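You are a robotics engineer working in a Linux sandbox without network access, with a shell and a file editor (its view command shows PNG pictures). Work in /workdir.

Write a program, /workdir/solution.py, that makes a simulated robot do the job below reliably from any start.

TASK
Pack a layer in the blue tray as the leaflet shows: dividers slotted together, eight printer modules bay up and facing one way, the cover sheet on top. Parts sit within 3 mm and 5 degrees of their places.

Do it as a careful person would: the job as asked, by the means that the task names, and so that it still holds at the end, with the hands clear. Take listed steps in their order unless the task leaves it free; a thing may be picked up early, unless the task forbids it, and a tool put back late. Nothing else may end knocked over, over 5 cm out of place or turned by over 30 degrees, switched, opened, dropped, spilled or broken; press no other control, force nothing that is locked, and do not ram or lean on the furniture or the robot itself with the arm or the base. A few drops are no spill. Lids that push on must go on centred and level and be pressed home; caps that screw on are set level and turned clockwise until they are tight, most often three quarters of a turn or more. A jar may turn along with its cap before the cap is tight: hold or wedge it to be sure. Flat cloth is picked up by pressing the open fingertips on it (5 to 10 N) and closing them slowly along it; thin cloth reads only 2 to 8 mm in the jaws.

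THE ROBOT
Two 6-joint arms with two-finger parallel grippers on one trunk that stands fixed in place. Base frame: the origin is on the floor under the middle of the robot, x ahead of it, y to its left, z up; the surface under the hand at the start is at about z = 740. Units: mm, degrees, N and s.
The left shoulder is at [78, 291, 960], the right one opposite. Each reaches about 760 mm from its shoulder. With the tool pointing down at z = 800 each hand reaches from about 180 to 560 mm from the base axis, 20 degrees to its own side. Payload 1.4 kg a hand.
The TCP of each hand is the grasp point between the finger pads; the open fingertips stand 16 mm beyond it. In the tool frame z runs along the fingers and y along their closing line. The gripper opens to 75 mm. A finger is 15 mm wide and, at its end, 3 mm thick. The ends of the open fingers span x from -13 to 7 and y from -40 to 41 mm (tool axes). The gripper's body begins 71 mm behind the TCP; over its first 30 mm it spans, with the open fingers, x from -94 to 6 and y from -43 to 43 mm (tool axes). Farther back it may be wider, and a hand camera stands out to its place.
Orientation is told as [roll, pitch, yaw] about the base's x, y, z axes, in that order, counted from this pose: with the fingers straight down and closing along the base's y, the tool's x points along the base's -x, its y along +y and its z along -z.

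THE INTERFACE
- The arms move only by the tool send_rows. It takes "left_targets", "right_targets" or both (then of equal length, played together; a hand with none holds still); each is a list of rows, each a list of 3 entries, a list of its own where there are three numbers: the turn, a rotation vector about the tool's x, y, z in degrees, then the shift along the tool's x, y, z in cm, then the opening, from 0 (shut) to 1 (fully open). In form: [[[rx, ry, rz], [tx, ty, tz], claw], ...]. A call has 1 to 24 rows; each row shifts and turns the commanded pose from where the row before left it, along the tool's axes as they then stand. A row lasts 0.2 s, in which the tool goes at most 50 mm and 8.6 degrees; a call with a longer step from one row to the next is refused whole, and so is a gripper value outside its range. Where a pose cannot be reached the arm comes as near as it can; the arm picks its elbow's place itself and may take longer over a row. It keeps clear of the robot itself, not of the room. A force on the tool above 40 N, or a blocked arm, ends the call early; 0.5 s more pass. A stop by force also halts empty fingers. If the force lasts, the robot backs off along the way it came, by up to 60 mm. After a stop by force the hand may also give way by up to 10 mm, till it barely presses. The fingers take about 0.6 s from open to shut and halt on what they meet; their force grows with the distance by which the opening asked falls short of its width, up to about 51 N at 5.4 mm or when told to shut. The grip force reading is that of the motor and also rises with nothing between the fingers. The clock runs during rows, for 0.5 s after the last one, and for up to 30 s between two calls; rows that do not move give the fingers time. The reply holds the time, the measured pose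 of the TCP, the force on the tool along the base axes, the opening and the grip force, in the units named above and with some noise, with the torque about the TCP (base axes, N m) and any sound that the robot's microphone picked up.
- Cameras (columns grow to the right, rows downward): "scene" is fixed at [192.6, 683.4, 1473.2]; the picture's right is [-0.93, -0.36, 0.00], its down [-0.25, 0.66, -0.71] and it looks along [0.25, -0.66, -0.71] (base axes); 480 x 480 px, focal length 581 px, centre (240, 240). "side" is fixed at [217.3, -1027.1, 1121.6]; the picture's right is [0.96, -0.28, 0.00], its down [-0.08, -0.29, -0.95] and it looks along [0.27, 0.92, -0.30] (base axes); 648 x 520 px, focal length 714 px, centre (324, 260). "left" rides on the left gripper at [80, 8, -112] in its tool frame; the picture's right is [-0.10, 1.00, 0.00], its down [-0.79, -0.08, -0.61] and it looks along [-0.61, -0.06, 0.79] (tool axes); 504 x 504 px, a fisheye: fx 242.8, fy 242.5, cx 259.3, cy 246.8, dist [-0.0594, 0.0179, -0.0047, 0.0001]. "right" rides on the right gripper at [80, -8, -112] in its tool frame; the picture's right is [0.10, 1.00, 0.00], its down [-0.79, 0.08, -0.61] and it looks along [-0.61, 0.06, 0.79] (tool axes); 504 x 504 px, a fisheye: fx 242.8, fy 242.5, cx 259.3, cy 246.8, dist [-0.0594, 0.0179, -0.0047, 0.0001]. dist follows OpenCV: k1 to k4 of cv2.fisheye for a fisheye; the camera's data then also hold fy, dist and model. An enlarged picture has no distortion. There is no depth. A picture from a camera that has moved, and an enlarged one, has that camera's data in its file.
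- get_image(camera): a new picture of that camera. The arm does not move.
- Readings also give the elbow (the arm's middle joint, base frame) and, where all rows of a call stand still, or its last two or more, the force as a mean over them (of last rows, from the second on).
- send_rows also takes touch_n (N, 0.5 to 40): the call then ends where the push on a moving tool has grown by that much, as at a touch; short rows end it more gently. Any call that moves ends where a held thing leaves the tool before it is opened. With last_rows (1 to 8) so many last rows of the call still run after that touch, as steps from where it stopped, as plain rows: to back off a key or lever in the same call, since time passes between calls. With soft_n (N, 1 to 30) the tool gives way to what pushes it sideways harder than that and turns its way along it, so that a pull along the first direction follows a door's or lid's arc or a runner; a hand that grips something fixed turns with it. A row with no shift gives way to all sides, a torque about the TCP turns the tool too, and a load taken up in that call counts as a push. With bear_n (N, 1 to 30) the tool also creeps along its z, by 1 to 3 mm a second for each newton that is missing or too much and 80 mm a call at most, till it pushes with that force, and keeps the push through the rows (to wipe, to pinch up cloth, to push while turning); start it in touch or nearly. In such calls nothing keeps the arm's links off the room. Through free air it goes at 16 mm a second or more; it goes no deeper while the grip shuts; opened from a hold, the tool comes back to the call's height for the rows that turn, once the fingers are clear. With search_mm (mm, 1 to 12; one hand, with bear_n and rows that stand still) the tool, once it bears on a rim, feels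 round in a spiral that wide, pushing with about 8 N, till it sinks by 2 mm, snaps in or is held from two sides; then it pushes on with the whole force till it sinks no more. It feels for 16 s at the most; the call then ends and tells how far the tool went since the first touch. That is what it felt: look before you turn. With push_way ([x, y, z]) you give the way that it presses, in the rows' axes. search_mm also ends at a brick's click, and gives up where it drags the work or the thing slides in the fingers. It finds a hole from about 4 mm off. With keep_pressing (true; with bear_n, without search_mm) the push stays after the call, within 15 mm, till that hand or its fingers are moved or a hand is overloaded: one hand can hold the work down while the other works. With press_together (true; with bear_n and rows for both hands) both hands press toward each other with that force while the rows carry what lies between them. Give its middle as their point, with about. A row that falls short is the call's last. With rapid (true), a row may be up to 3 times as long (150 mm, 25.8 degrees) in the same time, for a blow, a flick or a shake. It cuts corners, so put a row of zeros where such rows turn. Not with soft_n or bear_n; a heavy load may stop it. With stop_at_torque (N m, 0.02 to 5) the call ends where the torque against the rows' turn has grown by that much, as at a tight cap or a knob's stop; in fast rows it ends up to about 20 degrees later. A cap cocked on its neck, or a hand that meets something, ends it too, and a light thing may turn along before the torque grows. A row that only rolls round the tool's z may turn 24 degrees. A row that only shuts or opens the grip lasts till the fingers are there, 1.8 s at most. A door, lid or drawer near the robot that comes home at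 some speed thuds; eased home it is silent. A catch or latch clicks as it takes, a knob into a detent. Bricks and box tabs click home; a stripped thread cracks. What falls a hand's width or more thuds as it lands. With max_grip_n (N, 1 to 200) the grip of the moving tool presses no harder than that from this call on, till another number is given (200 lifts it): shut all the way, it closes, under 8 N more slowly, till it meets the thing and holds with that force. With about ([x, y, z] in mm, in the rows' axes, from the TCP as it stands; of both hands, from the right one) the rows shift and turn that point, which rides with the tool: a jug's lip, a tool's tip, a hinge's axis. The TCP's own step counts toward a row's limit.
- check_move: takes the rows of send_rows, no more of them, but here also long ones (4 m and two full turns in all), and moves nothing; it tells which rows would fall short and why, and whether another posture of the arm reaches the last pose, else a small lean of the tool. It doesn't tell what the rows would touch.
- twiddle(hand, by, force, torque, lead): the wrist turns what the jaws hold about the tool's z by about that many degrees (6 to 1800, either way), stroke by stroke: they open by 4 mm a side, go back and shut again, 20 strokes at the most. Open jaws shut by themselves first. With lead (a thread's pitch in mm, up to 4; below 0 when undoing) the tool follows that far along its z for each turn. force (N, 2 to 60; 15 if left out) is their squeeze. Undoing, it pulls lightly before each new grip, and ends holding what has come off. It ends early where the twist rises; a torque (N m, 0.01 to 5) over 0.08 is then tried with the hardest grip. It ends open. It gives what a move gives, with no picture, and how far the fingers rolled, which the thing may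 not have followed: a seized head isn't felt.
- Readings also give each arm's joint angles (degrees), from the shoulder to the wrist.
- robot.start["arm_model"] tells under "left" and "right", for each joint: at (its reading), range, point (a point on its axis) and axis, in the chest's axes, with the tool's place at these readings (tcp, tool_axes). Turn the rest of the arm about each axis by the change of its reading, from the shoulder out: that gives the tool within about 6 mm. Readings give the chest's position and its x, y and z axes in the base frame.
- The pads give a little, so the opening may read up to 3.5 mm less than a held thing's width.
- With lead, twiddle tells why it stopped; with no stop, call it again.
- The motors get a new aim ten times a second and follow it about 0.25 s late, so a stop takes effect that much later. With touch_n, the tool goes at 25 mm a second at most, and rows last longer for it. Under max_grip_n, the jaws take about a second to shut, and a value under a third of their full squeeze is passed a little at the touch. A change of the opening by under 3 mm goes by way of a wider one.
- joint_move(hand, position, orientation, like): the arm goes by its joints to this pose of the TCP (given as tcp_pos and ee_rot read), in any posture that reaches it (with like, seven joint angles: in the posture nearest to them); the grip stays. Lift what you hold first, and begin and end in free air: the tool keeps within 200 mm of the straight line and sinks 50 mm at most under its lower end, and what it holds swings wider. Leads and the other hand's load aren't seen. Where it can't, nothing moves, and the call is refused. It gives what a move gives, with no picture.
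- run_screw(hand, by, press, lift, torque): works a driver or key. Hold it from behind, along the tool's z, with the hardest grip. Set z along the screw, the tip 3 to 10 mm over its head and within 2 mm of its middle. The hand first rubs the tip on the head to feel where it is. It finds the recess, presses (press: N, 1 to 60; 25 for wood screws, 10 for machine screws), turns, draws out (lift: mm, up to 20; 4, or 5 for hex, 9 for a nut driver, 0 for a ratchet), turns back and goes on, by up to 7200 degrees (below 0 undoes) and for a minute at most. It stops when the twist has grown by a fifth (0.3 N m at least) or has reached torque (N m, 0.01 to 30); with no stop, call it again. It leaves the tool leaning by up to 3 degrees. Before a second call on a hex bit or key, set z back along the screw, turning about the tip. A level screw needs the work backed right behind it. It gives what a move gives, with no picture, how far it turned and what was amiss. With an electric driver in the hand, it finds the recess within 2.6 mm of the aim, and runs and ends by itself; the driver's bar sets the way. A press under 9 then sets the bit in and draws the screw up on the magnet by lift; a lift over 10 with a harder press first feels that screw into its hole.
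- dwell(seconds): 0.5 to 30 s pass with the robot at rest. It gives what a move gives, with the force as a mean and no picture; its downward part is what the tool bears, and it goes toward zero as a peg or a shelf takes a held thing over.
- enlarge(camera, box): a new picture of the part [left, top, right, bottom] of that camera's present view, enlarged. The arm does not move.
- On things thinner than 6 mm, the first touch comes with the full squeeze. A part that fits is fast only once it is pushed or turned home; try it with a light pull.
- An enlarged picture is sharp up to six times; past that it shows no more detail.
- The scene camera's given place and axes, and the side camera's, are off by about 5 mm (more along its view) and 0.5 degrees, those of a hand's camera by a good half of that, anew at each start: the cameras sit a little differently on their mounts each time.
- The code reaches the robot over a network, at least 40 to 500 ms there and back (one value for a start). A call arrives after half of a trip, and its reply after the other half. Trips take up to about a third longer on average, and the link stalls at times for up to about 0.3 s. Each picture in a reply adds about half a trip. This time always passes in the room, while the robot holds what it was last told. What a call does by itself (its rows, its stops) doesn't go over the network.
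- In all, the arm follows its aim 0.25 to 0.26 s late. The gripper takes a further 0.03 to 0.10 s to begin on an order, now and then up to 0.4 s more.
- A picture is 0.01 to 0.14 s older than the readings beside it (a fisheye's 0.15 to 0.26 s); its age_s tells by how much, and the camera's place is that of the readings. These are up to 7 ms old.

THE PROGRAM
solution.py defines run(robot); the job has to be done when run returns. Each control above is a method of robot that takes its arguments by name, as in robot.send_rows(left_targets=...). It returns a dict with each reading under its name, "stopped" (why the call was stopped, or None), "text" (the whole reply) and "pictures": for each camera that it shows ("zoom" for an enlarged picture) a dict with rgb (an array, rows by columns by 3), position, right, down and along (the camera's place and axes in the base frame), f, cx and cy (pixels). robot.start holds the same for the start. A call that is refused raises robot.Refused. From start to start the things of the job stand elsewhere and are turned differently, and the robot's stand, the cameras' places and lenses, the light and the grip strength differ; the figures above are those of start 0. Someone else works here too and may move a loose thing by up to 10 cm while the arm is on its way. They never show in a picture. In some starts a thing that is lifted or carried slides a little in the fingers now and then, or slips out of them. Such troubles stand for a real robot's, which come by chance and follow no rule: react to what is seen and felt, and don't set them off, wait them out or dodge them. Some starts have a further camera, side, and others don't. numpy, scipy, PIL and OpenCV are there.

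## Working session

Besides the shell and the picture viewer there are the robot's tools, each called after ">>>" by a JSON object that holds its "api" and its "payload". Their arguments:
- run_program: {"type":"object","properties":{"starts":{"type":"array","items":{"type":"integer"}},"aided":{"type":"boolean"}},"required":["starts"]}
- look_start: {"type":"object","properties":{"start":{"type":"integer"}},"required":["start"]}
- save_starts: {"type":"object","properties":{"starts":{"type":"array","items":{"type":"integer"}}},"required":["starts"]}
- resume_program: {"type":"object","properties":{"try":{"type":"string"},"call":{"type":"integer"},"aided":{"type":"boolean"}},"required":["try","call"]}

Start 0 reads:
clock: 0.0
left_tcp_pos: [295.1, 161.2, 1021.3]
left_ee_rot: [0.4, -0.7, -0.2]
left_force: [-0.8, -0.1, 0.2]
left_wrist_torque: [0.04, -0.01, -0.01]
left_width: 75.1
left_grasp_force: 0.0
left_joint angles: [26.8, 9.0, 0.0, 85.3, 85.3, 90.7, 26.6]
left_elbow: [117.0, 272.3, 1221.3]
right_tcp_pos: [305.2, -136.5, 978.2]
right_ee_rot: [0.8, -0.3, 0.1]
right_force: [-0.2, 0.2, 0.2]
right_wrist_torque: [0.02, 0.02, 0.01]
right_width: 75.1
right_grasp_force: 0.0
right_joint angles: [29.2, 12.5, 0.0, 91.1, 75.7, 89.4, 29.1]
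right_elbow: [126.4, -261.3, 1218.7]
chest position: [0.0, 0.1, 960.0]
chest axes: [[1.0, 0.0, 0.0], [0.0, 1.0, 0.0], [0.0, 0.0, 1.0]]
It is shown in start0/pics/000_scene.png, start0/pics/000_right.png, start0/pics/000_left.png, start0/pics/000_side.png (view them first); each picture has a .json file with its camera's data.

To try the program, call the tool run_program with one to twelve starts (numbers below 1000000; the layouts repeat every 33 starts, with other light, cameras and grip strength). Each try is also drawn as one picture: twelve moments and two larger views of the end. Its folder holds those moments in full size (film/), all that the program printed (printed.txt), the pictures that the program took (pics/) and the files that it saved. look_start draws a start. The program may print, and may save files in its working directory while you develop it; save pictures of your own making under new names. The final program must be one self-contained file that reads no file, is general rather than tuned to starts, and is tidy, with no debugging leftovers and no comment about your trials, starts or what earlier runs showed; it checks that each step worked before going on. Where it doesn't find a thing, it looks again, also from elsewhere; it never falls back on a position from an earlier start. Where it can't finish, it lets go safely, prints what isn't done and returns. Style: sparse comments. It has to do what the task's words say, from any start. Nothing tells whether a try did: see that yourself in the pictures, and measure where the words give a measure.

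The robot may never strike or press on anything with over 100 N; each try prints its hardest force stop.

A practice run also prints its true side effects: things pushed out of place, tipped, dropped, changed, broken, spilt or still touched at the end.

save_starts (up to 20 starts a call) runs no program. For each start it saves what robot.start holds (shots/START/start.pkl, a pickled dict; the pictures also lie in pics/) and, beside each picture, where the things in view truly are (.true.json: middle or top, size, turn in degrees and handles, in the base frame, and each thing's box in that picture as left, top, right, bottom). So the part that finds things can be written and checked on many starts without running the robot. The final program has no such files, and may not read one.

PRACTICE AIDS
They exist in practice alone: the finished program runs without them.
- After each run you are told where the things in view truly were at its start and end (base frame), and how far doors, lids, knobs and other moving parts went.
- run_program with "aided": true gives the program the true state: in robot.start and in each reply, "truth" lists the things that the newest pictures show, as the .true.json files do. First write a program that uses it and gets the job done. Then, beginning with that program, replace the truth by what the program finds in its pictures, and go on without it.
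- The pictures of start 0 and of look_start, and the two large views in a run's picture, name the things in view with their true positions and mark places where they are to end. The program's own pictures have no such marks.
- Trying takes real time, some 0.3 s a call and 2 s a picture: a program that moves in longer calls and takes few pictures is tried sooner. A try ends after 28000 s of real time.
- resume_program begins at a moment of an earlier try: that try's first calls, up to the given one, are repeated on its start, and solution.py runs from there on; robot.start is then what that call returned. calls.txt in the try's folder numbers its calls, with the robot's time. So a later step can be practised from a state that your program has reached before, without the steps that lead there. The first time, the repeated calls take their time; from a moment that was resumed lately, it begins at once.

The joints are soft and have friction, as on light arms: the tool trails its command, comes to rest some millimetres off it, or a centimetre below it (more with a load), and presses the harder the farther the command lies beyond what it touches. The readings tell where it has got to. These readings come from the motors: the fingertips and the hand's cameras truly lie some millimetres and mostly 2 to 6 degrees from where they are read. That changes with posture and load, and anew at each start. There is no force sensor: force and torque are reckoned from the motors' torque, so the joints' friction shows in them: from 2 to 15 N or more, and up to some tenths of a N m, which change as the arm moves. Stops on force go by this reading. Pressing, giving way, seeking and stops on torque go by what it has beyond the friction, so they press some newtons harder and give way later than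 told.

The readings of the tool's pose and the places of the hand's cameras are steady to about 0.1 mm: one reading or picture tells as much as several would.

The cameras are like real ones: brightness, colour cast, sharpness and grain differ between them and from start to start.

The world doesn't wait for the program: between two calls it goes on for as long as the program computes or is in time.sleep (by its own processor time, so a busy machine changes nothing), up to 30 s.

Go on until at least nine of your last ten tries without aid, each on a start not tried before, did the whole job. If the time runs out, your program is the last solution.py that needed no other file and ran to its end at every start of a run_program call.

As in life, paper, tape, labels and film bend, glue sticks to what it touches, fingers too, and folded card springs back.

```bash
cd /workdir; ls -laR . | head -50; cat start0/pics/*.json; nproc; free -g; python3 -c "import cv2, scipy, numpy; print(cv2.__version__, scipy.__version__, numpy.__version__)"; pip list 2>/dev/null
```

```text
.:
total 16
drwxr-xr-x  4 agent agent 4096 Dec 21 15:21 .
drwxr-xr-x 22 root  root  4096 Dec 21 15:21 ..
drwxr-xr-x  2 agent agent 4096 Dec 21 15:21 pics
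drwxr-xr-x  3 agent agent 4096 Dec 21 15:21 start0

./pics:
total 8
drwxr-xr-x 2 agent agent 4096 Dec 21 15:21 .
drwxr-xr-x 4 agent agent 4096 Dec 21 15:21 ..

./start0:
total 12
drwxr-xr-x 3 agent agent 4096 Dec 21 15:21 .
drwxr-xr-x 4 agent agent 4096 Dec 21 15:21 ..
drwxr-xr-x 2 agent agent 4096 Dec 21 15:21 pics

./start0/pics:
total 1540
drwxr-xr-x 2 agent agent   4096 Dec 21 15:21 .
drwxr-xr-x 3 agent agent   4096 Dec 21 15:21 ..
-rw-r--r-- 1 agent agent    272 Jan  1  1970 000_left.json
-rw-r--r-- 1 agent agent 346445 Jan  1  1970 000_left.png
-rw-r--r-- 1 agent agent    271 Jan  1  1970 000_right.json
-rw-r--r-- 1 agent agent 334794 Jan  1  1970 000_right.png
-rw-r--r-- 1 agent agent    196 Jan  1  1970 000_scene.json
-rw-r--r-- 1 agent agent 378009 Jan  1  1970 000_scene.png
-rw-r--r-- 1 agent agent    197 Jan  1  1970 000_side.json
-rw-r--r-- 1 agent agent 485509 Jan  1  1970 000_side.png
{"position": [213.3, 168.8, 1130.6], "right": [0.101, 0.9948, 0.0075], "down": [0.7794, -0.0837, 0.621], "along": [0.6184, -0.0569, -0.7838], "f": 242.8, "cx": 259.3, "cy": 246.8, "fy": 242.5, "dist": [-0.0594, 0.0179, -0.0047, 0.0001], "model": "fisheye", "age_s": 0.196}{"position": [223.6, -146.3, 1088.5], "right": [-0.0995, 0.995, 0.0132], "down": [0.7831, 0.07, 0.6179], "along": [0.6138, 0.0719, -0.7862], "f": 242.8, "cx": 259.3, "cy": 246.8, "fy": 242.5, "dist": [-0.0594, 0.0179, -0.0047, 0.0001], "model": "fisheye", "age_s": 0.164}{"position": [192.6, 683.4, 1473.2], "right": [-0.9338, -0.3578, 0.0], "down": [-0.2533, 0.661, -0.7064], "along": [0.2527, -0.6596, -0.7079], "f": 580.6, "cx": 240.0, "cy": 240.0, "age_s": 0.081}{"position": [217.3, -1027.1, 1121.6], "right": [0.9588, -0.2842, 0.0], "down": [-0.0849, -0.2863, -0.9544], "along": [0.2712, 0.915, -0.2987], "f": 714.3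, "cx": 324.0, "cy": 260.0, "age_s": 0.085}2
               total        used        free      shared  buff/cache   available
Mem:               3           0           3           0           0           3
Swap:              0           0           0
4.12.0 1.16.1 2.3.5
```

View /workdir/start0/pics/000_scene.png

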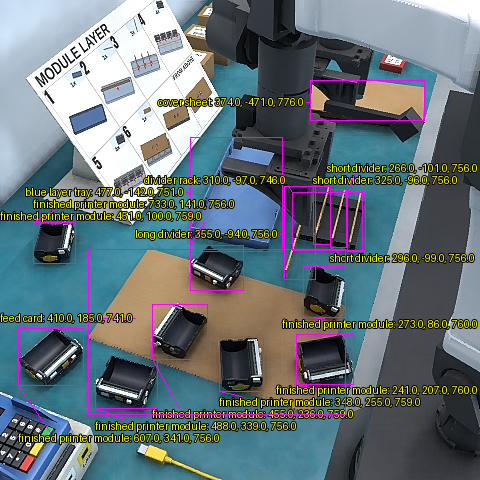

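View /workdir/start0/pics/000_right.png

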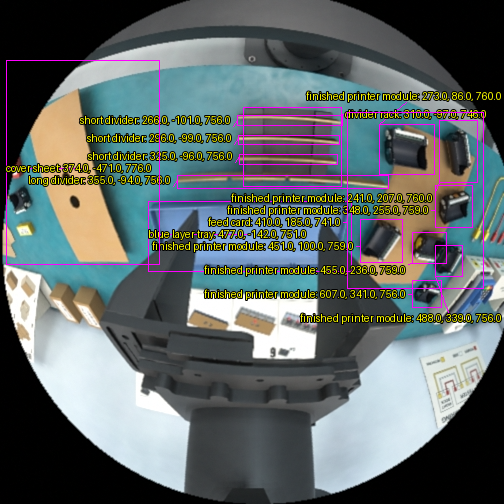

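View /workdir/start0/pics/000_left.png

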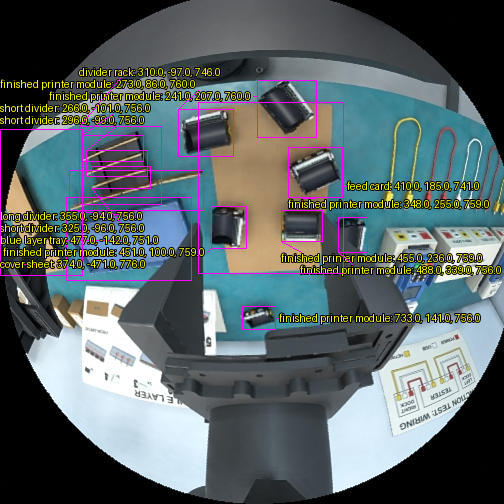

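View /workdir/start0/pics/000_side.png

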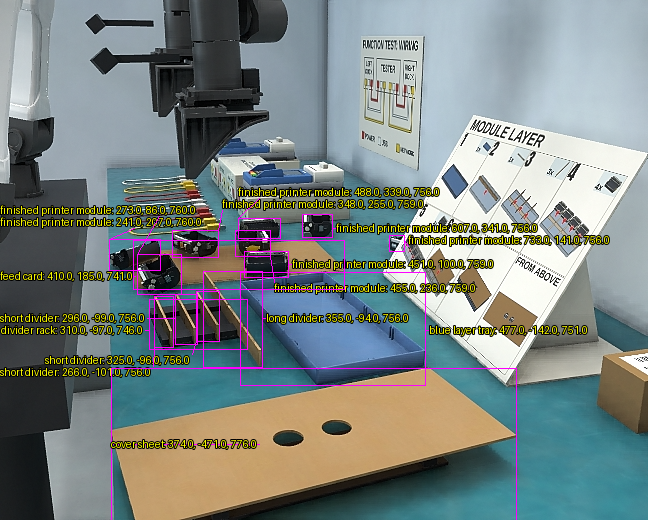

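>>> {"api": "save_starts", "payload": {"starts": [0,1,2,3,4,5,6,7,8,9,10,11,12,13,14,15,16,17,18,19]}}

```text
shots/0: start.pkl, pics/000_scene.true.json, pics/000_right.true.json, pics/000_left.true.json, pics/000_side.true.json
shots/1: start.pkl, pics/000_scene.true.json, pics/000_right.true.json, pics/000_left.true.json, pics/000_side.true.json
shots/2: start.pkl, pics/000_scene.true.json, pics/000_right.true.json, pics/000_left.true.json, pics/000_side.true.json
shots/3: start.pkl, pics/000_scene.true.json, pics/000_right.true.json, pics/000_left.true.json, pics/000_side.true.json
shots/4: start.pkl, pics/000_scene.true.json, pics/000_right.true.json, pics/000_left.true.json, pics/000_side.true.json
shots/5: start.pkl, pics/000_scene.true.json, pics/000_right.true.json, pics/000_left.true.json, pics/000_side.true.json
shots/6: start.pkl, pics/000_scene.true.json, pics/000_right.true.json, pics/000_left.true.json, pics/000_side.true.json
shots/7: start.pkl, pics/000_scene.true.json, pics/000_right.true.json, pics/000_left.true.json, pics/000_side.true.json
shots/8: start.pkl, pics/000_scene.true.json, pics/000_right.true.json, pics/000_left.true.json, pics/000_side.true.json
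shots/9: start.pkl, pics/000_scene.true.json, pics/000_right.true.json, pics/000_left.true.json, pics/000_side.true.json
shots/10: start.pkl, pics/000_scene.true.json, pics/000_right.true.json, pics/000_left.true.json, pics/000_side.true.json
shots/11: start.pkl, pics/000_scene.true.json, pics/000_right.true.json, pics/000_left.true.json, pics/000_side.true.json
shots/12: start.pkl, pics/000_scene.true.json, pics/000_right.true.json, pics/000_left.true.json, pics/000_side.true.json
shots/13: start.pkl, pics/000_scene.true.json, pics/000_right.true.json, pics/000_left.true.json, pics/000_side.true.json
shots/14: start.pkl, pics/000_scene.true.json, pics/000_right.true.json, pics/000_left.true.json, pics/000_side.true.json
shots/15: start.pkl, pics/000_scene.true.json, pics/000_right.true.json, pics/000_left.true.json, pics/000_side.true.json
shots/16: start.pkl, pics/000_scene.true.json, pics/000_right.true.json, pics/000_left.true.json, pics/000_side.true.json
shots/17: start.pkl, pics/000_scene.true.json, pics/000_right.true.json, pics/000_left.true.json, pics/000_side.true.json
shots/18: start.pkl, pics/000_scene.true.json, pics/000_right.true.json, pics/000_left.true.json, pics/000_side.true.json
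shots/19: start.pkl, pics/000_scene.true.json, pics/000_right.true.json, pics/000_left.true.json, pics/000_side.true.json
```

>>> {"api": "save_starts", "payload": {"starts": [20,21,22,23,24,25,26,27,28,29,30,31,32]}}

```text
shots/20: start.pkl, pics/000_scene.true.json, pics/000_right.true.json, pics/000_left.true.json, pics/000_side.true.json
shots/21: start.pkl, pics/000_scene.true.json, pics/000_right.true.json, pics/000_left.true.json, pics/000_side.true.json
shots/22: start.pkl, pics/000_scene.true.json, pics/000_right.true.json, pics/000_left.true.json, pics/000_side.true.json
shots/23: start.pkl, pics/000_scene.true.json, pics/000_right.true.json, pics/000_left.true.json, pics/000_side.true.json
shots/24: start.pkl, pics/000_scene.true.json, pics/000_right.true.json, pics/000_left.true.json, pics/000_side.true.json
shots/25: start.pkl, pics/000_scene.true.json, pics/000_right.true.json, pics/000_left.true.json, pics/000_side.true.json
shots/26: start.pkl, pics/000_scene.true.json, pics/000_right.true.json, pics/000_left.true.json, pics/000_side.true.json
shots/27: start.pkl, pics/000_scene.true.json, pics/000_right.true.json, pics/000_left.true.json, pics/000_side.true.json
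shots/28: start.pkl, pics/000_scene.true.json, pics/000_right.true.json, pics/000_left.true.json, pics/000_side.true.json
shots/29: start.pkl, pics/000_scene.true.json, pics/000_right.true.json, pics/000_left.true.json, pics/000_side.true.json
shots/30: start.pkl, pics/000_scene.true.json, pics/000_right.true.json, pics/000_left.true.json, pics/000_side.true.json
shots/31: start.pkl, pics/000_scene.true.json, pics/000_right.true.json, pics/000_left.true.json, pics/000_side.true.json
shots/32: start.pkl, pics/000_scene.true.json, pics/000_right.true.json, pics/000_left.true.json, pics/000_side.true.json
```

```bash
cd /workdir; ls -R shots/0; cat shots/0/pics/000_scene.true.json; echo; python3 -c "
import pickle
s=pickle.load(open('shots/0/start.pkl','rb'))
for k,v in s.items():
    if k=='pictures':
        for c,p in v.items(): print(c,{a:(b if a!='rgb' else b.shape) for a,b in p.items()})
    else: print(k,':',v)
"
```

```text
shots/0:
pics
start.pkl

shots/0/pics:
000_left.json
000_left.png
000_left.true.json
000_right.json
000_right.png
000_right.true.json
000_scene.json
000_scene.png
000_scene.true.json
000_side.json
000_side.png
000_side.true.json
{"time_s": 0.0, "things": [{"name": "blue layer tray", "centre": [477.0, -142.0, 751.0], "size": [331.0, 143.0, 22.0], "yaw": 96.0, "tilt": 0, "foot_top_z": [740.0, 762.0], "box": [190, 137, 282, 251]}, {"name": "long divider", "centre": [355.0, -94.0, 756.0], "size": [324.0, 3.0, 22.0], "yaw": -85.0, "tilt": 0, "foot_top_z": [745.0, 767.0], "box": [284, 186, 315, 279]}, {"name": "short divider", "centre": [325.0, -96.0, 756.0], "size": [136.0, 3.0, 22.0], "yaw": -85.0, "tilt": 0, "foot_top_z": [745.0, 767.0], "box": [313, 186, 330, 244]}, {"name": "short divider", "centre": [296.0, -99.0, 756.0], "size": [136.0, 3.0, 22.0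], "yaw": -85.0, "tilt": 0, "foot_top_z": [745.0, 767.0], "box": [330, 189, 346, 247]}, {"name": "short divider", "centre": [266.0, -101.0, 756.0], "size": [136.0, 3.0, 22.0], "yaw": -85.0, "tilt": 0, "foot_top_z": [745.0, 767.0], "box": [347, 192, 362, 251]}, {"name": "finished printer module", "centre": [241.0, 207.0, 760.0], "size": [71.0, 60.0, 32.0], "yaw": 35.0, "tilt": 23, "foot_top_z": [732.0, 788.0], "box": [296, 334, 353, 384]}, {"name": "finished printer module", "centre": [273.0, 86.0, 760.0], "size": [71.0, 60.0, 32.0], "yaw": 97.0, "tilt": 22, "foot_top_z": [732.0, 787.0], "box": [303, 266, 345, 317]}, {"name": "finished printer module", "centre": [348.0, 255.0, 759.0], "size": [71.0, 60.0, 32.0], "yaw": 116.0, "tilt": 0, "foot_top_z": [743.0, 775.0], "box": [219, 337, 263, 391]}, {"name": "finished printer module", "centre": [451.0, 100.0, 759.0], "size": [71.0, 60.0, 32.0], "yaw": -11.0, "tilt": 0, "foot_top_z": [743.0, 775.0], "box": [190, 245, 243, 290]}, {"name": "finished printer module", "centre": [455.0, 236.0, 759.0], "size": [71.0, 60.0, 32.0], "yaw": -94.0, "tilt": 0, "foot_top_z": [743.0, 775.0], "box": [152, 304, 207, 359]}, {"name": "finished printer module", "centre": [488.0, 339.0, 756.0], "size": [71.0, 60.0, 32.0], "yaw": 4.0, "tilt": 0, "foot_top_z": [740.0, 772.0], "box": [95, 355, 157, 408]}, {"name": "finished printer module", "centre": [607.0, 341.0, 756.0], "size": [71.0, 60.0, 32.0], "yaw": 75.0, "tilt": 0, "foot_top_z": [740.0, 772.0], "box": [18, 328, 83, 385]}, {"name": "finished printer module", "centre": [733.0, 141.0, 756.0], "size": [71.0, 60.0, 32.0], "yaw": 114.0, "tilt": 0, "foot_top_z": [740.0, 772.0], "box": [33, 222, 75, 263]}, {"name": "cover sheet", "centre": [374.0, -471.0, 776.0], "size": [340.0, 152.0, 3.0], "yaw":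 7.0, "tilt": 0, "foot_top_z": [775.0, 778.0], "box": [310, 80, 424, 120]}, {"name": "divider rack", "centre": [310.0, -97.0, 746.0], "size": [120.0, 112.0, 13.0], "yaw": -85.0, "tilt": 0, "foot_top_z": [740.0, 753.0], "box": [292, 192, 365, 250]}, {"name": "feed card", "centre": [410.0, 185.0, 741.0], "size": [200.0, 350.0, 3.0], "yaw": -90.0, "tilt": 0, "foot_top_z": [740.0, 743.0], "box": [88, 249, 345, 414]}]}
stopped : None
text : clock: 0.0
left_tcp_pos: [295.1, 161.2, 1021.3]
left_ee_rot: [0.4, -0.7, -0.2]
left_force: [-0.8, -0.1, 0.2]
left_wrist_torque: [0.04, -0.01, -0.01]
left_width: 75.1
left_grasp_force: 0.0
left_joint angles: [26.8, 9.0, 0.0, 85.3, 85.3, 90.7, 26.6]
left_elbow: [117.0, 272.3, 1221.3]
right_tcp_pos: [305.2, -136.5, 978.2]
right_ee_rot: [0.8, -0.3, 0.1]
right_force: [-0.2, 0.2, 0.2]
right_wrist_torque: [0.02, 0.02, 0.01]
right_width: 75.1
right_grasp_force: 0.0
right_joint angles: [29.2, 12.5, 0.0, 91.1, 75.7, 89.4, 29.1]
right_elbow: [126.4, -261.3, 1218.7]
chest position: [0.0, 0.1, 960.0]
chest axes: [[1.0, 0.0, 0.0], [0.0, 1.0, 0.0], [0.0, 0.0, 1.0]]
clock : 0.0
left_tcp_pos : [295.1, 161.2, 1021.3]
left_ee_rot : [0.4, -0.7, -0.2]
left_force : [-0.8, -0.1, 0.2]
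left_wrist_torque : [0.04, -0.01, -0.01]
left_width : 75.1
left_grasp_force : 0.0
left_joint angles : [26.8, 9.0, 0.0, 85.3, 85.3, 90.7, 26.6]
left_elbow : [117.0, 272.3, 1221.3]
right_tcp_pos : [305.2, -136.5, 978.2]
right_ee_rot : [0.8, -0.3, 0.1]
right_force : [-0.2, 0.2, 0.2]
right_wrist_torque : [0.02, 0.02, 0.01]
right_width : 75.1
right_grasp_force : 0.0
right_joint angles : [29.2, 12.5, 0.0, 91.1, 75.7, 89.4, 29.1]
right_elbow : [126.4, -261.3, 1218.7]
chest position : [0.0, 0.1, 960.0]
chest axes : [[1.0, 0.0, 0.0], [0.0, 1.0, 0.0], [0.0, 0.0, 1.0]]
scene {'position': array([ 192.6,  683.4, 1473.2]), 'right': array([-0.9338, -0.3578,  0.    ]), 'down': array([-0.2533,  0.661 , -0.7064]), 'along': array([ 0.2527, -0.6596, -0.7079]), 'f': 580.6, 'cx': 240.0, 'cy': 240.0, 'age_s': 0.081, 'rgb': (480, 480, 3)}
right {'position': array([ 223.6, -146.3, 1088.5]), 'right': array([-0.0995,  0.995 ,  0.0132]), 'down': array([0.7831, 0.07  , 0.6179]), 'along': array([ 0.6138,  0.0719, -0.7862]), 'f': 242.8, 'cx': 259.3, 'cy': 246.8, 'fy': 242.5, 'dist': array([-0.0594,  0.0179, -0.0047,  0.0001]), 'model': 'fisheye', 'age_s': 0.164, 'rgb': (504, 504, 3)}
left {'position': array([ 213.3,  168.8, 1130.6]), 'right': array([0.101 , 0.9948, 0.0075]), 'down': array([ 0.7794, -0.0837,  0.621 ]), 'along': array([ 0.6184, -0.0569, -0.7838]), 'f': 242.8, 'cx': 259.3, 'cy': 246.8, 'fy': 242.5, 'dist': array([-0.0594,  0.0179, -0.0047,  0.0001]), 'model': 'fisheye', 'age_s': 0.196, 'rgb': (504, 504, 3)}
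side {'position': array([  217.3, -1027.1,  1121.6]), 'right': array([ 0.9588, -0.2842,  0.    ]), 'down': array([-0.0849, -0.2863, -0.9544]), 'along': array([ 0.2712,  0.915 , -0.2987]), 'f': 714.3, 'cx': 324.0, 'cy': 260.0, 'age_s': 0.085, 'rgb': (520, 648, 3)}
arm_model : {'left': {'at': [26.81, 8.99, 0.0, 85.34, 85.26, 90.66, 26.64], 'range': [[-148.0, 173.0], [-88.0, 118.0], [0.0, 0.0], [2.0, 175.0], [-88.0, 88.0], [2.0, 178.0], [-118.0, 118.0]], 'point': [[60.0, 300.0, -40.9], [77.8, 291.0, 0.0], [77.8, 291.0, 0.0], [114.7, 272.3, 260.8], [336.7, 160.1, 302.1], [372.5, 142.1, 228.4], [337.6, 160.1, 192.8]], 'axis': [[0.0, 0.0, -1.0], [0.4511, 0.8925, 0.0], [0.0, 0.0, 0.0], [0.4511, 0.8925, 0.0], [0.4511, 0.8925, 0.0], [0.8925, -0.4511, 0.0071], [-0.0115, -0.007, 0.9999]], 'slides': [False, False, False, False, False, False, False], 'tcp': [295.1, 161.2, 61.3], 'tool_axes': [[-0.9999, 0.003, -0.0115], [0.0029, 1.0, 0.007], [0.0115, 0.007, -0.9999]]}, 'right': {'at': [29.2, 12.48, 0.0, 91.09, 75.74, 89.42, 29.07], 'range': [[-148.0, 173.0], [-88.0, 118.0], [0.0, 0.0], [2.0, 175.0], [-88.0, 88.0], [2.0, 178.0], [-118.0, 118.0]], 'point': [[60.0, -300.0, -40.9], [77.4, -290.2, 0.0], [77.4, -290.2, 0.0], [127.3, -262.4, 257.8], [347.5, -139.3, 258.6], [382.7, -119.6, 185.0], [348.4, -138.4, 149.3]], 'axis': [[0.0, 0.0, 1.0], [-0.4878, 0.8729, 0.0], [0.0, 0.0, 0.0], [-0.4878, 0.8729, 0.0], [-0.4878, 0.8729, 0.0], [-0.8729, -0.4878, -0.0119], [0.0054, 0.0147, -0.9999]], 'slides': [False, False, False, False, False, False, False], 'tcp': [305.1, -136.6, 18.0], 'tool_axes': [[-1.0, -0.0023, -0.0055], [-0.0024, 0.9999, 0.0146], [0.0054, 0.0147, -0.9999]]}}
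```

```bash
cd /workdir; cat > truthtab.py <<'E'
import json,glob,pickle
for s in range(33):
    th={}
    allt=[]
    for c in ['scene','left','right','side']:
        try: t=json.load(open(f'shots/{s}/pics/000_{c}.true.json'))['things']
        except: continue
        for x in t:
            k=(x['name'],tuple(x['centre']))
            th.setdefault(k,(x,[]))[1].append(c[:2])
    st=pickle.load(open(f'shots/{s}/start.pkl','rb'))
    print('=====',s,list(st['pictures']),st['left_tcp_pos'],st['right_tcp_pos'],st['chest position'],st['pictures']['scene']['position'])
    for k,(x,c) in sorted(th.items()):
        print('  ',x['name'][-14:],x['centre'],x['size'],x['yaw'],x['tilt'],''.join(c))
E
python3 truthtab.py > truth.txt; head -120 truth.txt
```

```text
===== 0 ['scene', 'right', 'left', 'side'] [295.1, 161.2, 1021.3] [305.2, -136.5, 978.2] [0.0, 0.1, 960.0] [ 192.6  683.4 1473.2]
   lue layer tray [477.0, -142.0, 751.0] [331.0, 143.0, 22.0] 96.0 0 sclerisi
   cover sheet [374.0, -471.0, 776.0] [340.0, 152.0, 3.0] 7.0 0 sclerisi
   divider rack [310.0, -97.0, 746.0] [120.0, 112.0, 13.0] -85.0 0 sclerisi
   feed card [410.0, 185.0, 741.0] [200.0, 350.0, 3.0] -90.0 0 sclerisi
   printer module [241.0, 207.0, 760.0] [71.0, 60.0, 32.0] 35.0 23 sclerisi
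   printer module [273.0, 86.0, 760.0] [71.0, 60.0, 32.0] 97.0 22 sclerisi
   printer module [348.0, 255.0, 759.0] [71.0, 60.0, 32.0] 116.0 0 sclerisi
   printer module [451.0, 100.0, 759.0] [71.0, 60.0, 32.0] -11.0 0 sclerisi
   printer module [455.0, 236.0, 759.0] [71.0, 60.0, 32.0] -94.0 0 sclerisi
   printer module [488.0, 339.0, 756.0] [71.0, 60.0, 32.0] 4.0 0 sclerisi
   printer module [607.0, 341.0, 756.0] [71.0, 60.0, 32.0] 75.0 0 sclerisi
   printer module [733.0, 141.0, 756.0] [71.0, 60.0, 32.0] 114.0 0 sclerisi
   long divider [355.0, -94.0, 756.0] [324.0, 3.0, 22.0] -85.0 0 sclerisi
   short divider [266.0, -101.0, 756.0] [136.0, 3.0, 22.0] -85.0 0 sclerisi
   short divider [296.0, -99.0, 756.0] [136.0, 3.0, 22.0] -85.0 0 sclerisi
   short divider [325.0, -96.0, 756.0] [136.0, 3.0, 22.0] -85.0 0 sclerisi
===== 1 ['scene', 'right', 'left', 'side'] [299.7, 556.8, 955.7] [322.0, -84.2, 955.5] [0.1, -0.0, 960.0] [ 582.8  806.1 1573. ]
   lue layer tray [484.0, -74.0, 751.0] [331.0, 143.0, 22.0] -97.0 0 sclerisi
   cover sheet [394.0, -411.0, 776.0] [340.0, 152.0, 3.0] -8.0 0 sclerisi
   divider rack [308.0, -132.0, 746.0] [120.0, 112.0, 13.0] -90.0 0 sclerisi
   printer module [275.0, 97.0, 756.0] [71.0, 60.0, 32.0] 30.0 0 sclerisi
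   printer module [306.0, 364.0, 758.0] [71.0, 60.0, 32.0] 107.0 7 sclerisi
   printer module [322.0, 250.0, 758.0] [71.0, 60.0, 32.0] -2.0 7 sclerisi
   printer module [413.0, 338.0, 759.0] [71.0, 60.0, 32.0] -96.0 0 sclerisi
   printer module [441.0, 228.0, 759.0] [71.0, 60.0, 32.0] -88.0 0 sclerisi
   printer module [529.0, 229.0, 759.0] [71.0, 60.0, 32.0] -90.0 0 sclerisi
   printer module [633.0, 356.0, 760.0] [71.0, 60.0, 32.0] -103.0 20 sclerisi
   printer module [712.0, 169.0, 756.0] [71.0, 60.0, 32.0] 173.0 0 sclerisi
   long divider [353.0, -131.0, 756.0] [324.0, 3.0, 22.0] -90.0 0 sclerisiTraceback (most recent call last):
  File "/workdir/truthtab.py", line 14, in <module>
    print('  ',x['name'][-14:],x['centre'],x['size'],x['yaw'],x['tilt'],''.join(c))
                                           ~^^^^^^^^
KeyError: 'size'
```

```bash
cd /workdir; sed -i "s/print('  ',x\['name'\].*/print('  ',x['name'][-14:],x['centre'],x.get('size') or {a:b for a,b in x.items() if a not in('name','box','centre')},x.get('yaw'),x.get('tilt'),''.join(c))/" truthtab.py; python3 truthtab.py > truth.txt; grep -v -e 'printer module' -e 'short div' truth.txt | cut -c1-170 | sed 's/\[331.0, 143.0, 22.0\]//;s/\[340.0, 152.0, 3.0\]//;s/\[120.0, 112.0, 13.0\]//;s/\[324.0, 3.0, 22.0\]//; s/sclerisi//; s/\.0//g'
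```

```text
===== 0 ['scene', 'right', 'left', 'side'] [295.1, 161.2, 1021.3] [305.2, -136.5, 978.2] [0, 0.1, 960] [ 192.6  683.4 1473.2]
   lue layer tray [477, -142, 751]  96 0 
   cover sheet [374, -471, 776]  7 0 
   divider rack [310, -97, 746]  -85 0 
   feed card [410, 185, 741] [200, 350, 3] -90 0 
   long divider [355, -94, 756]  -85 0 
===== 1 ['scene', 'right', 'left', 'side'] [299.7, 556.8, 955.7] [322, -84.2, 955.5] [0.1, -0, 960] [ 582.8  806.1 1573. ]
   lue layer tray [484, -74, 751]  -97 0 
   cover sheet [394, -411, 776]  -8 0 
   divider rack [308, -132, 746]  -90 0 
   long divider [353, -131, 756]  -90 0 
   power lead [304, 600, 743] {'corners': [[242, 618, 742], [244, 582, 742], [383, 574, 746], [383, 626, 746]], 'top_z': 746} None None sc
===== 2 ['scene', 'right', 'left', 'side'] [275.2, -5.5, 956.2] [276.7, -322.4, 1031.7] [-0, -0, 960.1] [-102.6 -863.5 1547.4]
   lue layer tray [406, -286, 751]  -93 0 
   cover sheet [354, -567, 776]  4 0 
   divider rack [240, -268, 746]  -84 0 
   feed card [360, 35, 741] [200, 350, 3] -90 0 
   long divider [285, -263, 756]  -84 0 
===== 3 ['scene', 'right', 'left', 'side'] [277.8, 178.7, 994.3] [279.8, -439.3, 954.2] [0.1, 0, 960] [ 123.9 -557.1 1697. ]
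   lue layer tray [597, -109, 751]  97 0 
   cover sheet [498, -409, 776]  -6 0 
   long divider [471, -91, 756]  -91 0 
   red keypad box [405, -670, 749] [82, 56, 18] -94 0 
   sheet rest [498, -409, 757] [240, 90, 35] -6 0 
===== 4 ['scene', 'right', 'left', 'side'] [353.8, 265.8, 954.8] [292.6, -412.7, 955] [0.1, 0.1, 960] [ 769.6 -730.5 1455.4]
   lue layer tray [470, -78, 751]  -85 0 
   cover sheet [398, -379, 776]  -10 0 
   feed card [410, 235, 741] [200, 350, 3] -90 0 
   long divider [339, -72, 756]  -86 0 
   sheet rest [398, -379, 757] [240, 90, 35] -10 0 
===== 5 ['scene', 'right', 'left', 'side'] [358.9, 168.8, 956.1] [307.4, -127.6, 956] [-0, 0.1, 960.1] [ 630.6 -895.3 1407.9]
   lue layer tray [531, -193, 751]  92 0 
   cover sheet [447, -440, 776]  -6 0 
   divider rack [358, -172, 746]  -82 0 
   feed card [486, 227, 741] [200, 350, 3] -85 0 
   long divider [402, -166, 756]  -82 0 
===== 6 ['scene', 'right', 'left', 'side'] [304.8, 380.9, 950.8] [269.7, -288.1, 953.9] [0, -0.1, 960] [ -23.9  640.3 1964.3]
   lue layer tray [580, -295, 751]  -88 0 
   cover sheet [486, -608, 776]  -4 0 
   long divider [467, -294, 756]  -94 0 
   network lead [405, 290, 743] {'corners': [[345, 313, 742], [348, 270, 742], [485, 264, 747], [485, 316, 747]], 'top_z': 747} None None 
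   power lead [404, 400, 743] {'corners': [[342, 418, 742], [344, 382, 742], [483, 374, 746], [483, 426, 746]], 'top_z': 746} None None sc
===== 7 ['scene', 'right', 'left', 'side'] [346.6, 190.3, 955.4] [275.4, -442.5, 999.4] [-0.1, -0, 960] [ 121.5 -546.3 1715.1]
   lue layer tray [531, -115, 751]  -97 0 
   cover sheet [470, -393, 776]  4 0 
   feed card [460, 235, 741] [200, 350, 3] -90 0 
   long divider [401, -81, 756]  -97 0 
   sheet rest [470, -393, 757] [240, 90, 35] 4 0 
===== 8 ['scene', 'right', 'left', 'side'] [324, 83, 956.3] [324.9, -224.3, 954.9] [0, 0.1, 960] [ 688.3 -701.  1662.8]
   lue layer tray [474, -207, 751]  -88 0 
   cover sheet [353, -526, 776]  -16 0 
   divider rack [311, -230, 746]  -88 0 
   feed card [397, 82, 741] [200, 350, 3] -89 0 
   long divider [356, -228, 756]  -88 0 
===== 9 ['scene', 'right', 'left', 'side'] [330.8, 519.8, 956.5] [324.6, -527.4, 955.8] [-0.2, 0, 959.7] [  -45.8 -1115.   2328.6]
   lue layer tray [544, -192, 751]  -90 0 
   cover sheet [477, -532, 776]  7 0 
   long divider [422, -205, 756]  -95 0 
   power lead [354, 500, 743] {'corners': [[292, 518, 742], [294, 482, 742], [433, 474, 746], [433, 526, 746]], 'top_z': 746} None None sc
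   power plug [454, 526, 746] [12, 12, 46] -90 90 
===== 10 ['scene', 'right', 'left', 'side'] [246.5, 480.1, 955.8] [305.7, -133.7, 956.3] [-0.1, -0.1, 960.1] [  89.   500.2 1729.4]
   lue layer tray [606, -109, 751]  -101 0 
   cover sheet [546, -420, 776]  4 0 
   divider rack [388, -44, 746]  -89 0 
   long divider [433, -44, 756]  -89 0 
   network lead [405, 490, 743] {'corners': [[345, 513, 742], [348, 470, 742], [485, 464, 747], [485, 516, 747]], 'top_z': 747} None None 
===== 11 ['scene', 'right', 'left', 'side'] [304.8, 388.6, 953] [283.7, -274.2, 979] [0.1, 0.1, 960.1] [ -74.3  295.1 1759. ]
   lue layer tray [480, -314, 751]  86 0 
   cover sheet [411, -597, 776]  6 0 
   long divider [331, -315, 756]  -84 0 
   power lead [304, 400, 743] {'corners': [[242, 418, 742], [244, 382, 742], [383, 374, 746], [383, 426, 746]], 'top_z': 746} None None sc
   power plug [404, 374, 746] [12, 12, 46] -90 90 
===== 12 ['scene', 'right', 'left', 'side'] [274.9, 442.6, 993.6] [288.2, -167.4, 1002.8] [-0, -0, 960.1] [ 346.6  571.2 1682.6]
   lue layer tray [521, -237, 751]  -99 0 
   cover sheet [385, -515, 776]  2 0 
   divider rack [348, -216, 746]  -89 0 
   long divider [393, -215, 756]  -89 0 
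   power lead [354, 450, 743] {'corners': [[292, 468, 742], [294, 432, 742], [433, 424, 746], [433, 476, 746]], 'top_z': 746} None None sc
===== 13 ['scene', 'right', 'left', 'side'] [357.5, 166.8, 956.2] [316.7, -100.6, 956.1] [-0, 0, 960.2] [ 770.6 -523.7 1674.6]
   lue layer tray [477, -126, 751]  92 0 
   cover sheet [349, -452, 776]  -4 0 
   divider rack [310, -136, 746]  -96 0 
   feed card [410, 185, 741] [200, 350, 3] -90 0 
   long divider [355, -141, 756]  -96 0 
===== 14 ['scene', 'right', 'left', 'side'] [327.6, 218.6, 996.5] [315.5, -107.8, 955.1] [-0.2, -0, 960.1] [ 137.  -793.  1410.6]
   lue layer tray [409, -57, 751]  -90 0 
   cover sheet [330, -362, 776]  5 0 
   divider rack [259, -78, 746]  -89 0 
   feed card [360, 235, 741] [200, 350, 3] -90 0 
   long divider [304, -77, 756]  -89 0 
===== 15 ['scene', 'right', 'left', 'side'] [283.2, 427.3, 954.4] [296.2, -154.7, 1005.1] [-0, 0.2, 960] [ 347.2 -990.3 1449.7]
   lue layer tray [581, -266, 751]  -91 0 
   cover sheet [483, -549, 776]  -4 0 
   long divider [422, -257, 756]  -91 0 
   network lead [405, 340, 743] {'corners': [[345, 363, 742], [348, 320, 742], [485, 314, 747], [485, 366, 747]], 'top_z': 747} None None 
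   power lead [404, 450, 743] {'corners': [[342, 468, 742], [344, 432, 742], [483, 424, 746], [483, 476, 746]], 'top_z': 746} None None sc
===== 16 ['scene', 'right', 'left', 'side'] [289.8, 416.5, 952.3] [343.1, -247, 955.2] [0.1, 0, 960] [ 648.8  647.3 1607. ]
   lue layer tray [482, -254, 751]  -87 0 
   cover sheet [450, -571, 776]  -7 0 
   divider rack [307, -289, 746]  -84 0 
   long divider [352, -284, 756]  -84 0 
   power lead [304, 450, 743] {'corners': [[242, 468, 742], [244, 432, 742], [383, 424, 746], [383, 476, 746]], 'top_z': 746} None None sc
===== 17 ['scene', 'right', 'left', 'side'] [296.6, 411.1, 952.7] [320.4, -228.9, 955.7] [-0.1, -0.1, 960.1] [ 115.6  419.6 1810. ]
   lue layer tray [608, -263, 751]  97 0 
   cover sheet [608, -561, 776]  1 0 
   divider rack [413, -270, 746]  -99 0 
   long divider [458, -277, 756]  -99 0 
   power lead [404, 450, 743] {'corners': [[342, 468, 742], [344, 432, 742], [483, 424, 746], [483, 476, 746]], 'top_z': 746} None None sc
===== 18 ['scene', 'right', 'left', 'side'] [308, 133.6, 975.8] [306, -134.3, 955] [-0, -0, 960] [-218.   775.7 2310.7]
   lue layer tray [488, -141, 751]  -108 0 
   cover sheet [349, -463, 776]  -2 0 
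   divider rack [287, -187, 746]  -95 0 
   feed card [410, 185, 741] [200, 350, 3] -90 0 
   long divider [332, -190, 756]  -95 0 
===== 19 ['scene', 'right', 'left', 'side'] [272, -16.1, 957.5] [349.1, -286, 954.9] [-0.1, -0, 960.1] [  78.  -912.5 1535. ]
   lue layer tray [504, -300, 751]  -85 0 
   cover sheet [448, -608, 776]  8 0 
   divider rack [345, -280, 746]  -90 0 
   feed card [462, 21, 741] [200, 350, 3] -88 0 
   long divider [390, -280, 756]  -90 0 
===== 20 ['scene', 'right', 'left', 'side'] [336.2, 206.9, 955] [264.8, -55.8, 954.8] [0.1, -0.1, 960] [   53.1 -1179.1  1638.2]
   lue layer tray [470, -110, 751]  -90 0 
   cover sheet [440, -458, 776]  6 0 
   divider rack [285, -127, 746]  -86 0 
   feed card [410, 185, 741] [200, 350, 3] -90 0 
   long divider [330, -124, 756]  -86 0 
===== 21 ['scene', 'right', 'left', 'side'] [292.2, 162.4, 1016.3] [270.3, -53.6, 955.3] [0.1, 0, 959.9] [ 630.9 -885.1 1434. ]
   lue layer tray [417, -77, 751]  -93 0 
   cover sheet [445, -427, 776]  6 0 
   divider rack [219, -75, 746]  -92 0 
   feed card [360, 235, 741] [200, 350, 3] -90 0 
   long divider [264, -76, 756]  -92 0 
===== 22 ['scene', 'right', 'left', 'side'] [267.5, 67.3, 982] [332, -212.8, 956.1] [-0.2, 0, 959.9] [ 627.2  517.3 1601.6]
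   lue layer tray [431, -206, 751]  -76 0 
   cover sheet [317, -516, 776]  -9 0 
   divider rack [245, -180, 746]  -90 0 
   feed card [359, 132, 741] [200, 350, 3] -91 0 
   long divider [290, -180, 756]  -90 0 
===== 23 ['scene', 'right', 'left', 'side'] [302.6, 141.6, 983.1] [317.6, -92.1, 955.4] [-0.1, -0, 960] [ 685.2 -571.  1684.2]
   lue layer tray [479, -150, 751]  -78 0 
   cover sheet [358, -468, 776]  0 0 
   divider rack [287, -188, 746]  -99 0 
   feed card [410, 185, 741] [200, 350, 3] -90 0 
   long divider [332, -195, 756]  -99 0 
===== 24 ['scene', 'right', 'left', 'side'] [358.6, 165.8, 955.7] [265.4, -57.8, 955.6] [-0.1, 0.2, 959.8] [ 175.4 -824.  1554. ]
   lue layer tray [462, -116, 751]  -82 0 
   cover sheet [355, -463, 776]  -15 0 
   divider rack [281, -136, 746]  -89 0 
   feed card [410, 185, 741] [200, 350, 3] -90 0 
   long divider [326, -135, 756]  -89 0 
===== 25 ['scene', 'right', 'left', 'side'] [303.5, 392, 981.5] [348.7, -361.5, 954.6] [0.1, 0.1, 960.2] [ -364.3 -1173.3  1590.2]
   lue layer tray [450, -280, 751]  -90 0 
   cover sheet [343, -609, 776]  -8 0 
   divider rack [282, -286, 746]  -99 0 
   long divider [326, -293, 756]  -99 0 
   power lead [304, 400, 743] {'corners': [[242, 418, 742], [244, 382, 742], [383, 374, 746], [383, 426, 746]], 'top_z': 746} None None sc
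===== 26 ['scene', 'right', 'left', 'side'] [337.6, 204.5, 956.3] [281.5, -432.2, 952.3] [0, 0, 960] [ 765.8  742.8 1386.1]
   lue layer tray [480, -84, 751]  97 0 
   cover sheet [425, -401, 776]  0 0 
   feed card [410, 235, 741] [200, 350, 3] -90 0 
   long divider [354, -108, 756]  -86 0 
   sheet rest [425, -401, 757] [240, 90, 35] 0 0 
===== 27 ['scene', 'right', 'left', 'side'] [301.3, 392.8, 978.2] [336.4, -260.8, 1013.5] [-0, -0.1, 959.8] [ -97.1  367.9 1662.8]
   lue layer tray [529, -292, 751]  -97 0 
   cover sheet [436, -625, 776]  -10 0 
   long divider [362, -327, 756]  -90 0 
   network lead [355, 290, 743] {'corners': [[295, 313, 742], [298, 270, 742], [435, 264, 747], [435, 316, 747]], 'top_z': 747} None None 
   power lead [354, 400, 743] {'corners': [[292, 418, 742], [294, 382, 742], [433, 374, 746], [433, 426, 746]], 'top_z': 746} None None sc
===== 28 ['scene', 'right', 'left', 'side'] [314.2, 110.3, 955.7] [263.5, -463.3, 1018.1] [0, -0, 959.8] [  95.6  582.8 1992.5]
   lue layer tray [550, -178, 751]  -91 0 
   cover sheet [467, -491, 776]  0 0 
   feed card [506, 131, 741] [200, 350, 3] -90 0 
   long divider [420, -159, 756]  -89 0 
   sheet rest [467, -491, 757] [240, 90, 35] 0 0 
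===== 29 ['scene', 'right', 'left', 'side'] [290.6, 167.5, 985.1] [357, -167.5, 955.9] [-0.1, -0.1, 960] [ 544.7  609.3 1616. ]
   lue layer tray [514, -168, 751]  -77 0 
   cover sheet [376, -440, 776]  2 0 
   divider rack [314, -120, 746]  -92 0 
   feed card [410, 185, 741] [200, 350, 3] -90 0 
   long divider [359, -122, 756]  -92 0 
===== 30 ['scene', 'right', 'left', 'side'] [377.5, 203.7, 955.4] [270.6, -453.3, 1015.9] [0, 0.1, 960.2] [ 839.7 -762.2 1426.7]
   lue layer tray [560, -128, 751]  -87 0 
   cover sheet [493, -405, 776]  -1 0 
   feed card [510, 185, 741] [200, 350, 3] -90 0 
   long divider [446, -137, 756]  -92 0 
   network lead [405, 440, 743] {'corners': [[345, 463, 742], [348, 420, 742], [485, 414, 747], [485, 466, 747]], 'top_z': 747} None None 
===== 31 ['scene', 'right', 'left', 'side'] [273.8, 29.8, 955.7] [300.6, -294.1, 954] [0.1, 0.1, 960] [  116.7 -1492.   2049.1]
   lue layer tray [421, -251, 751]  -85 0 
   cover sheet [355, -550, 776]  4 0 
   divider rack [252, -268, 746]  -92 0 
   feed card [360, 85, 741] [200, 350, 3] -90 0 
   long divider [297, -270, 756]  -92 0 
===== 32 ['scene', 'right', 'left', 'side'] [320.8, 229.2, 955] [315.4, -108.9, 987.3] [-0.1, 0.1, 960.1] [ 721.6 -775.8 1434.9]
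   lue layer tray [518, -78, 751]  -96 0 
   cover sheet [445, -387, 776]  -2 0 
   divider rack [333, -60, 746]  -92 0 
   feed card [460, 235, 741] [200, 350, 3] -90 0 
   long divider [378, -62, 756]  -92 0 
```

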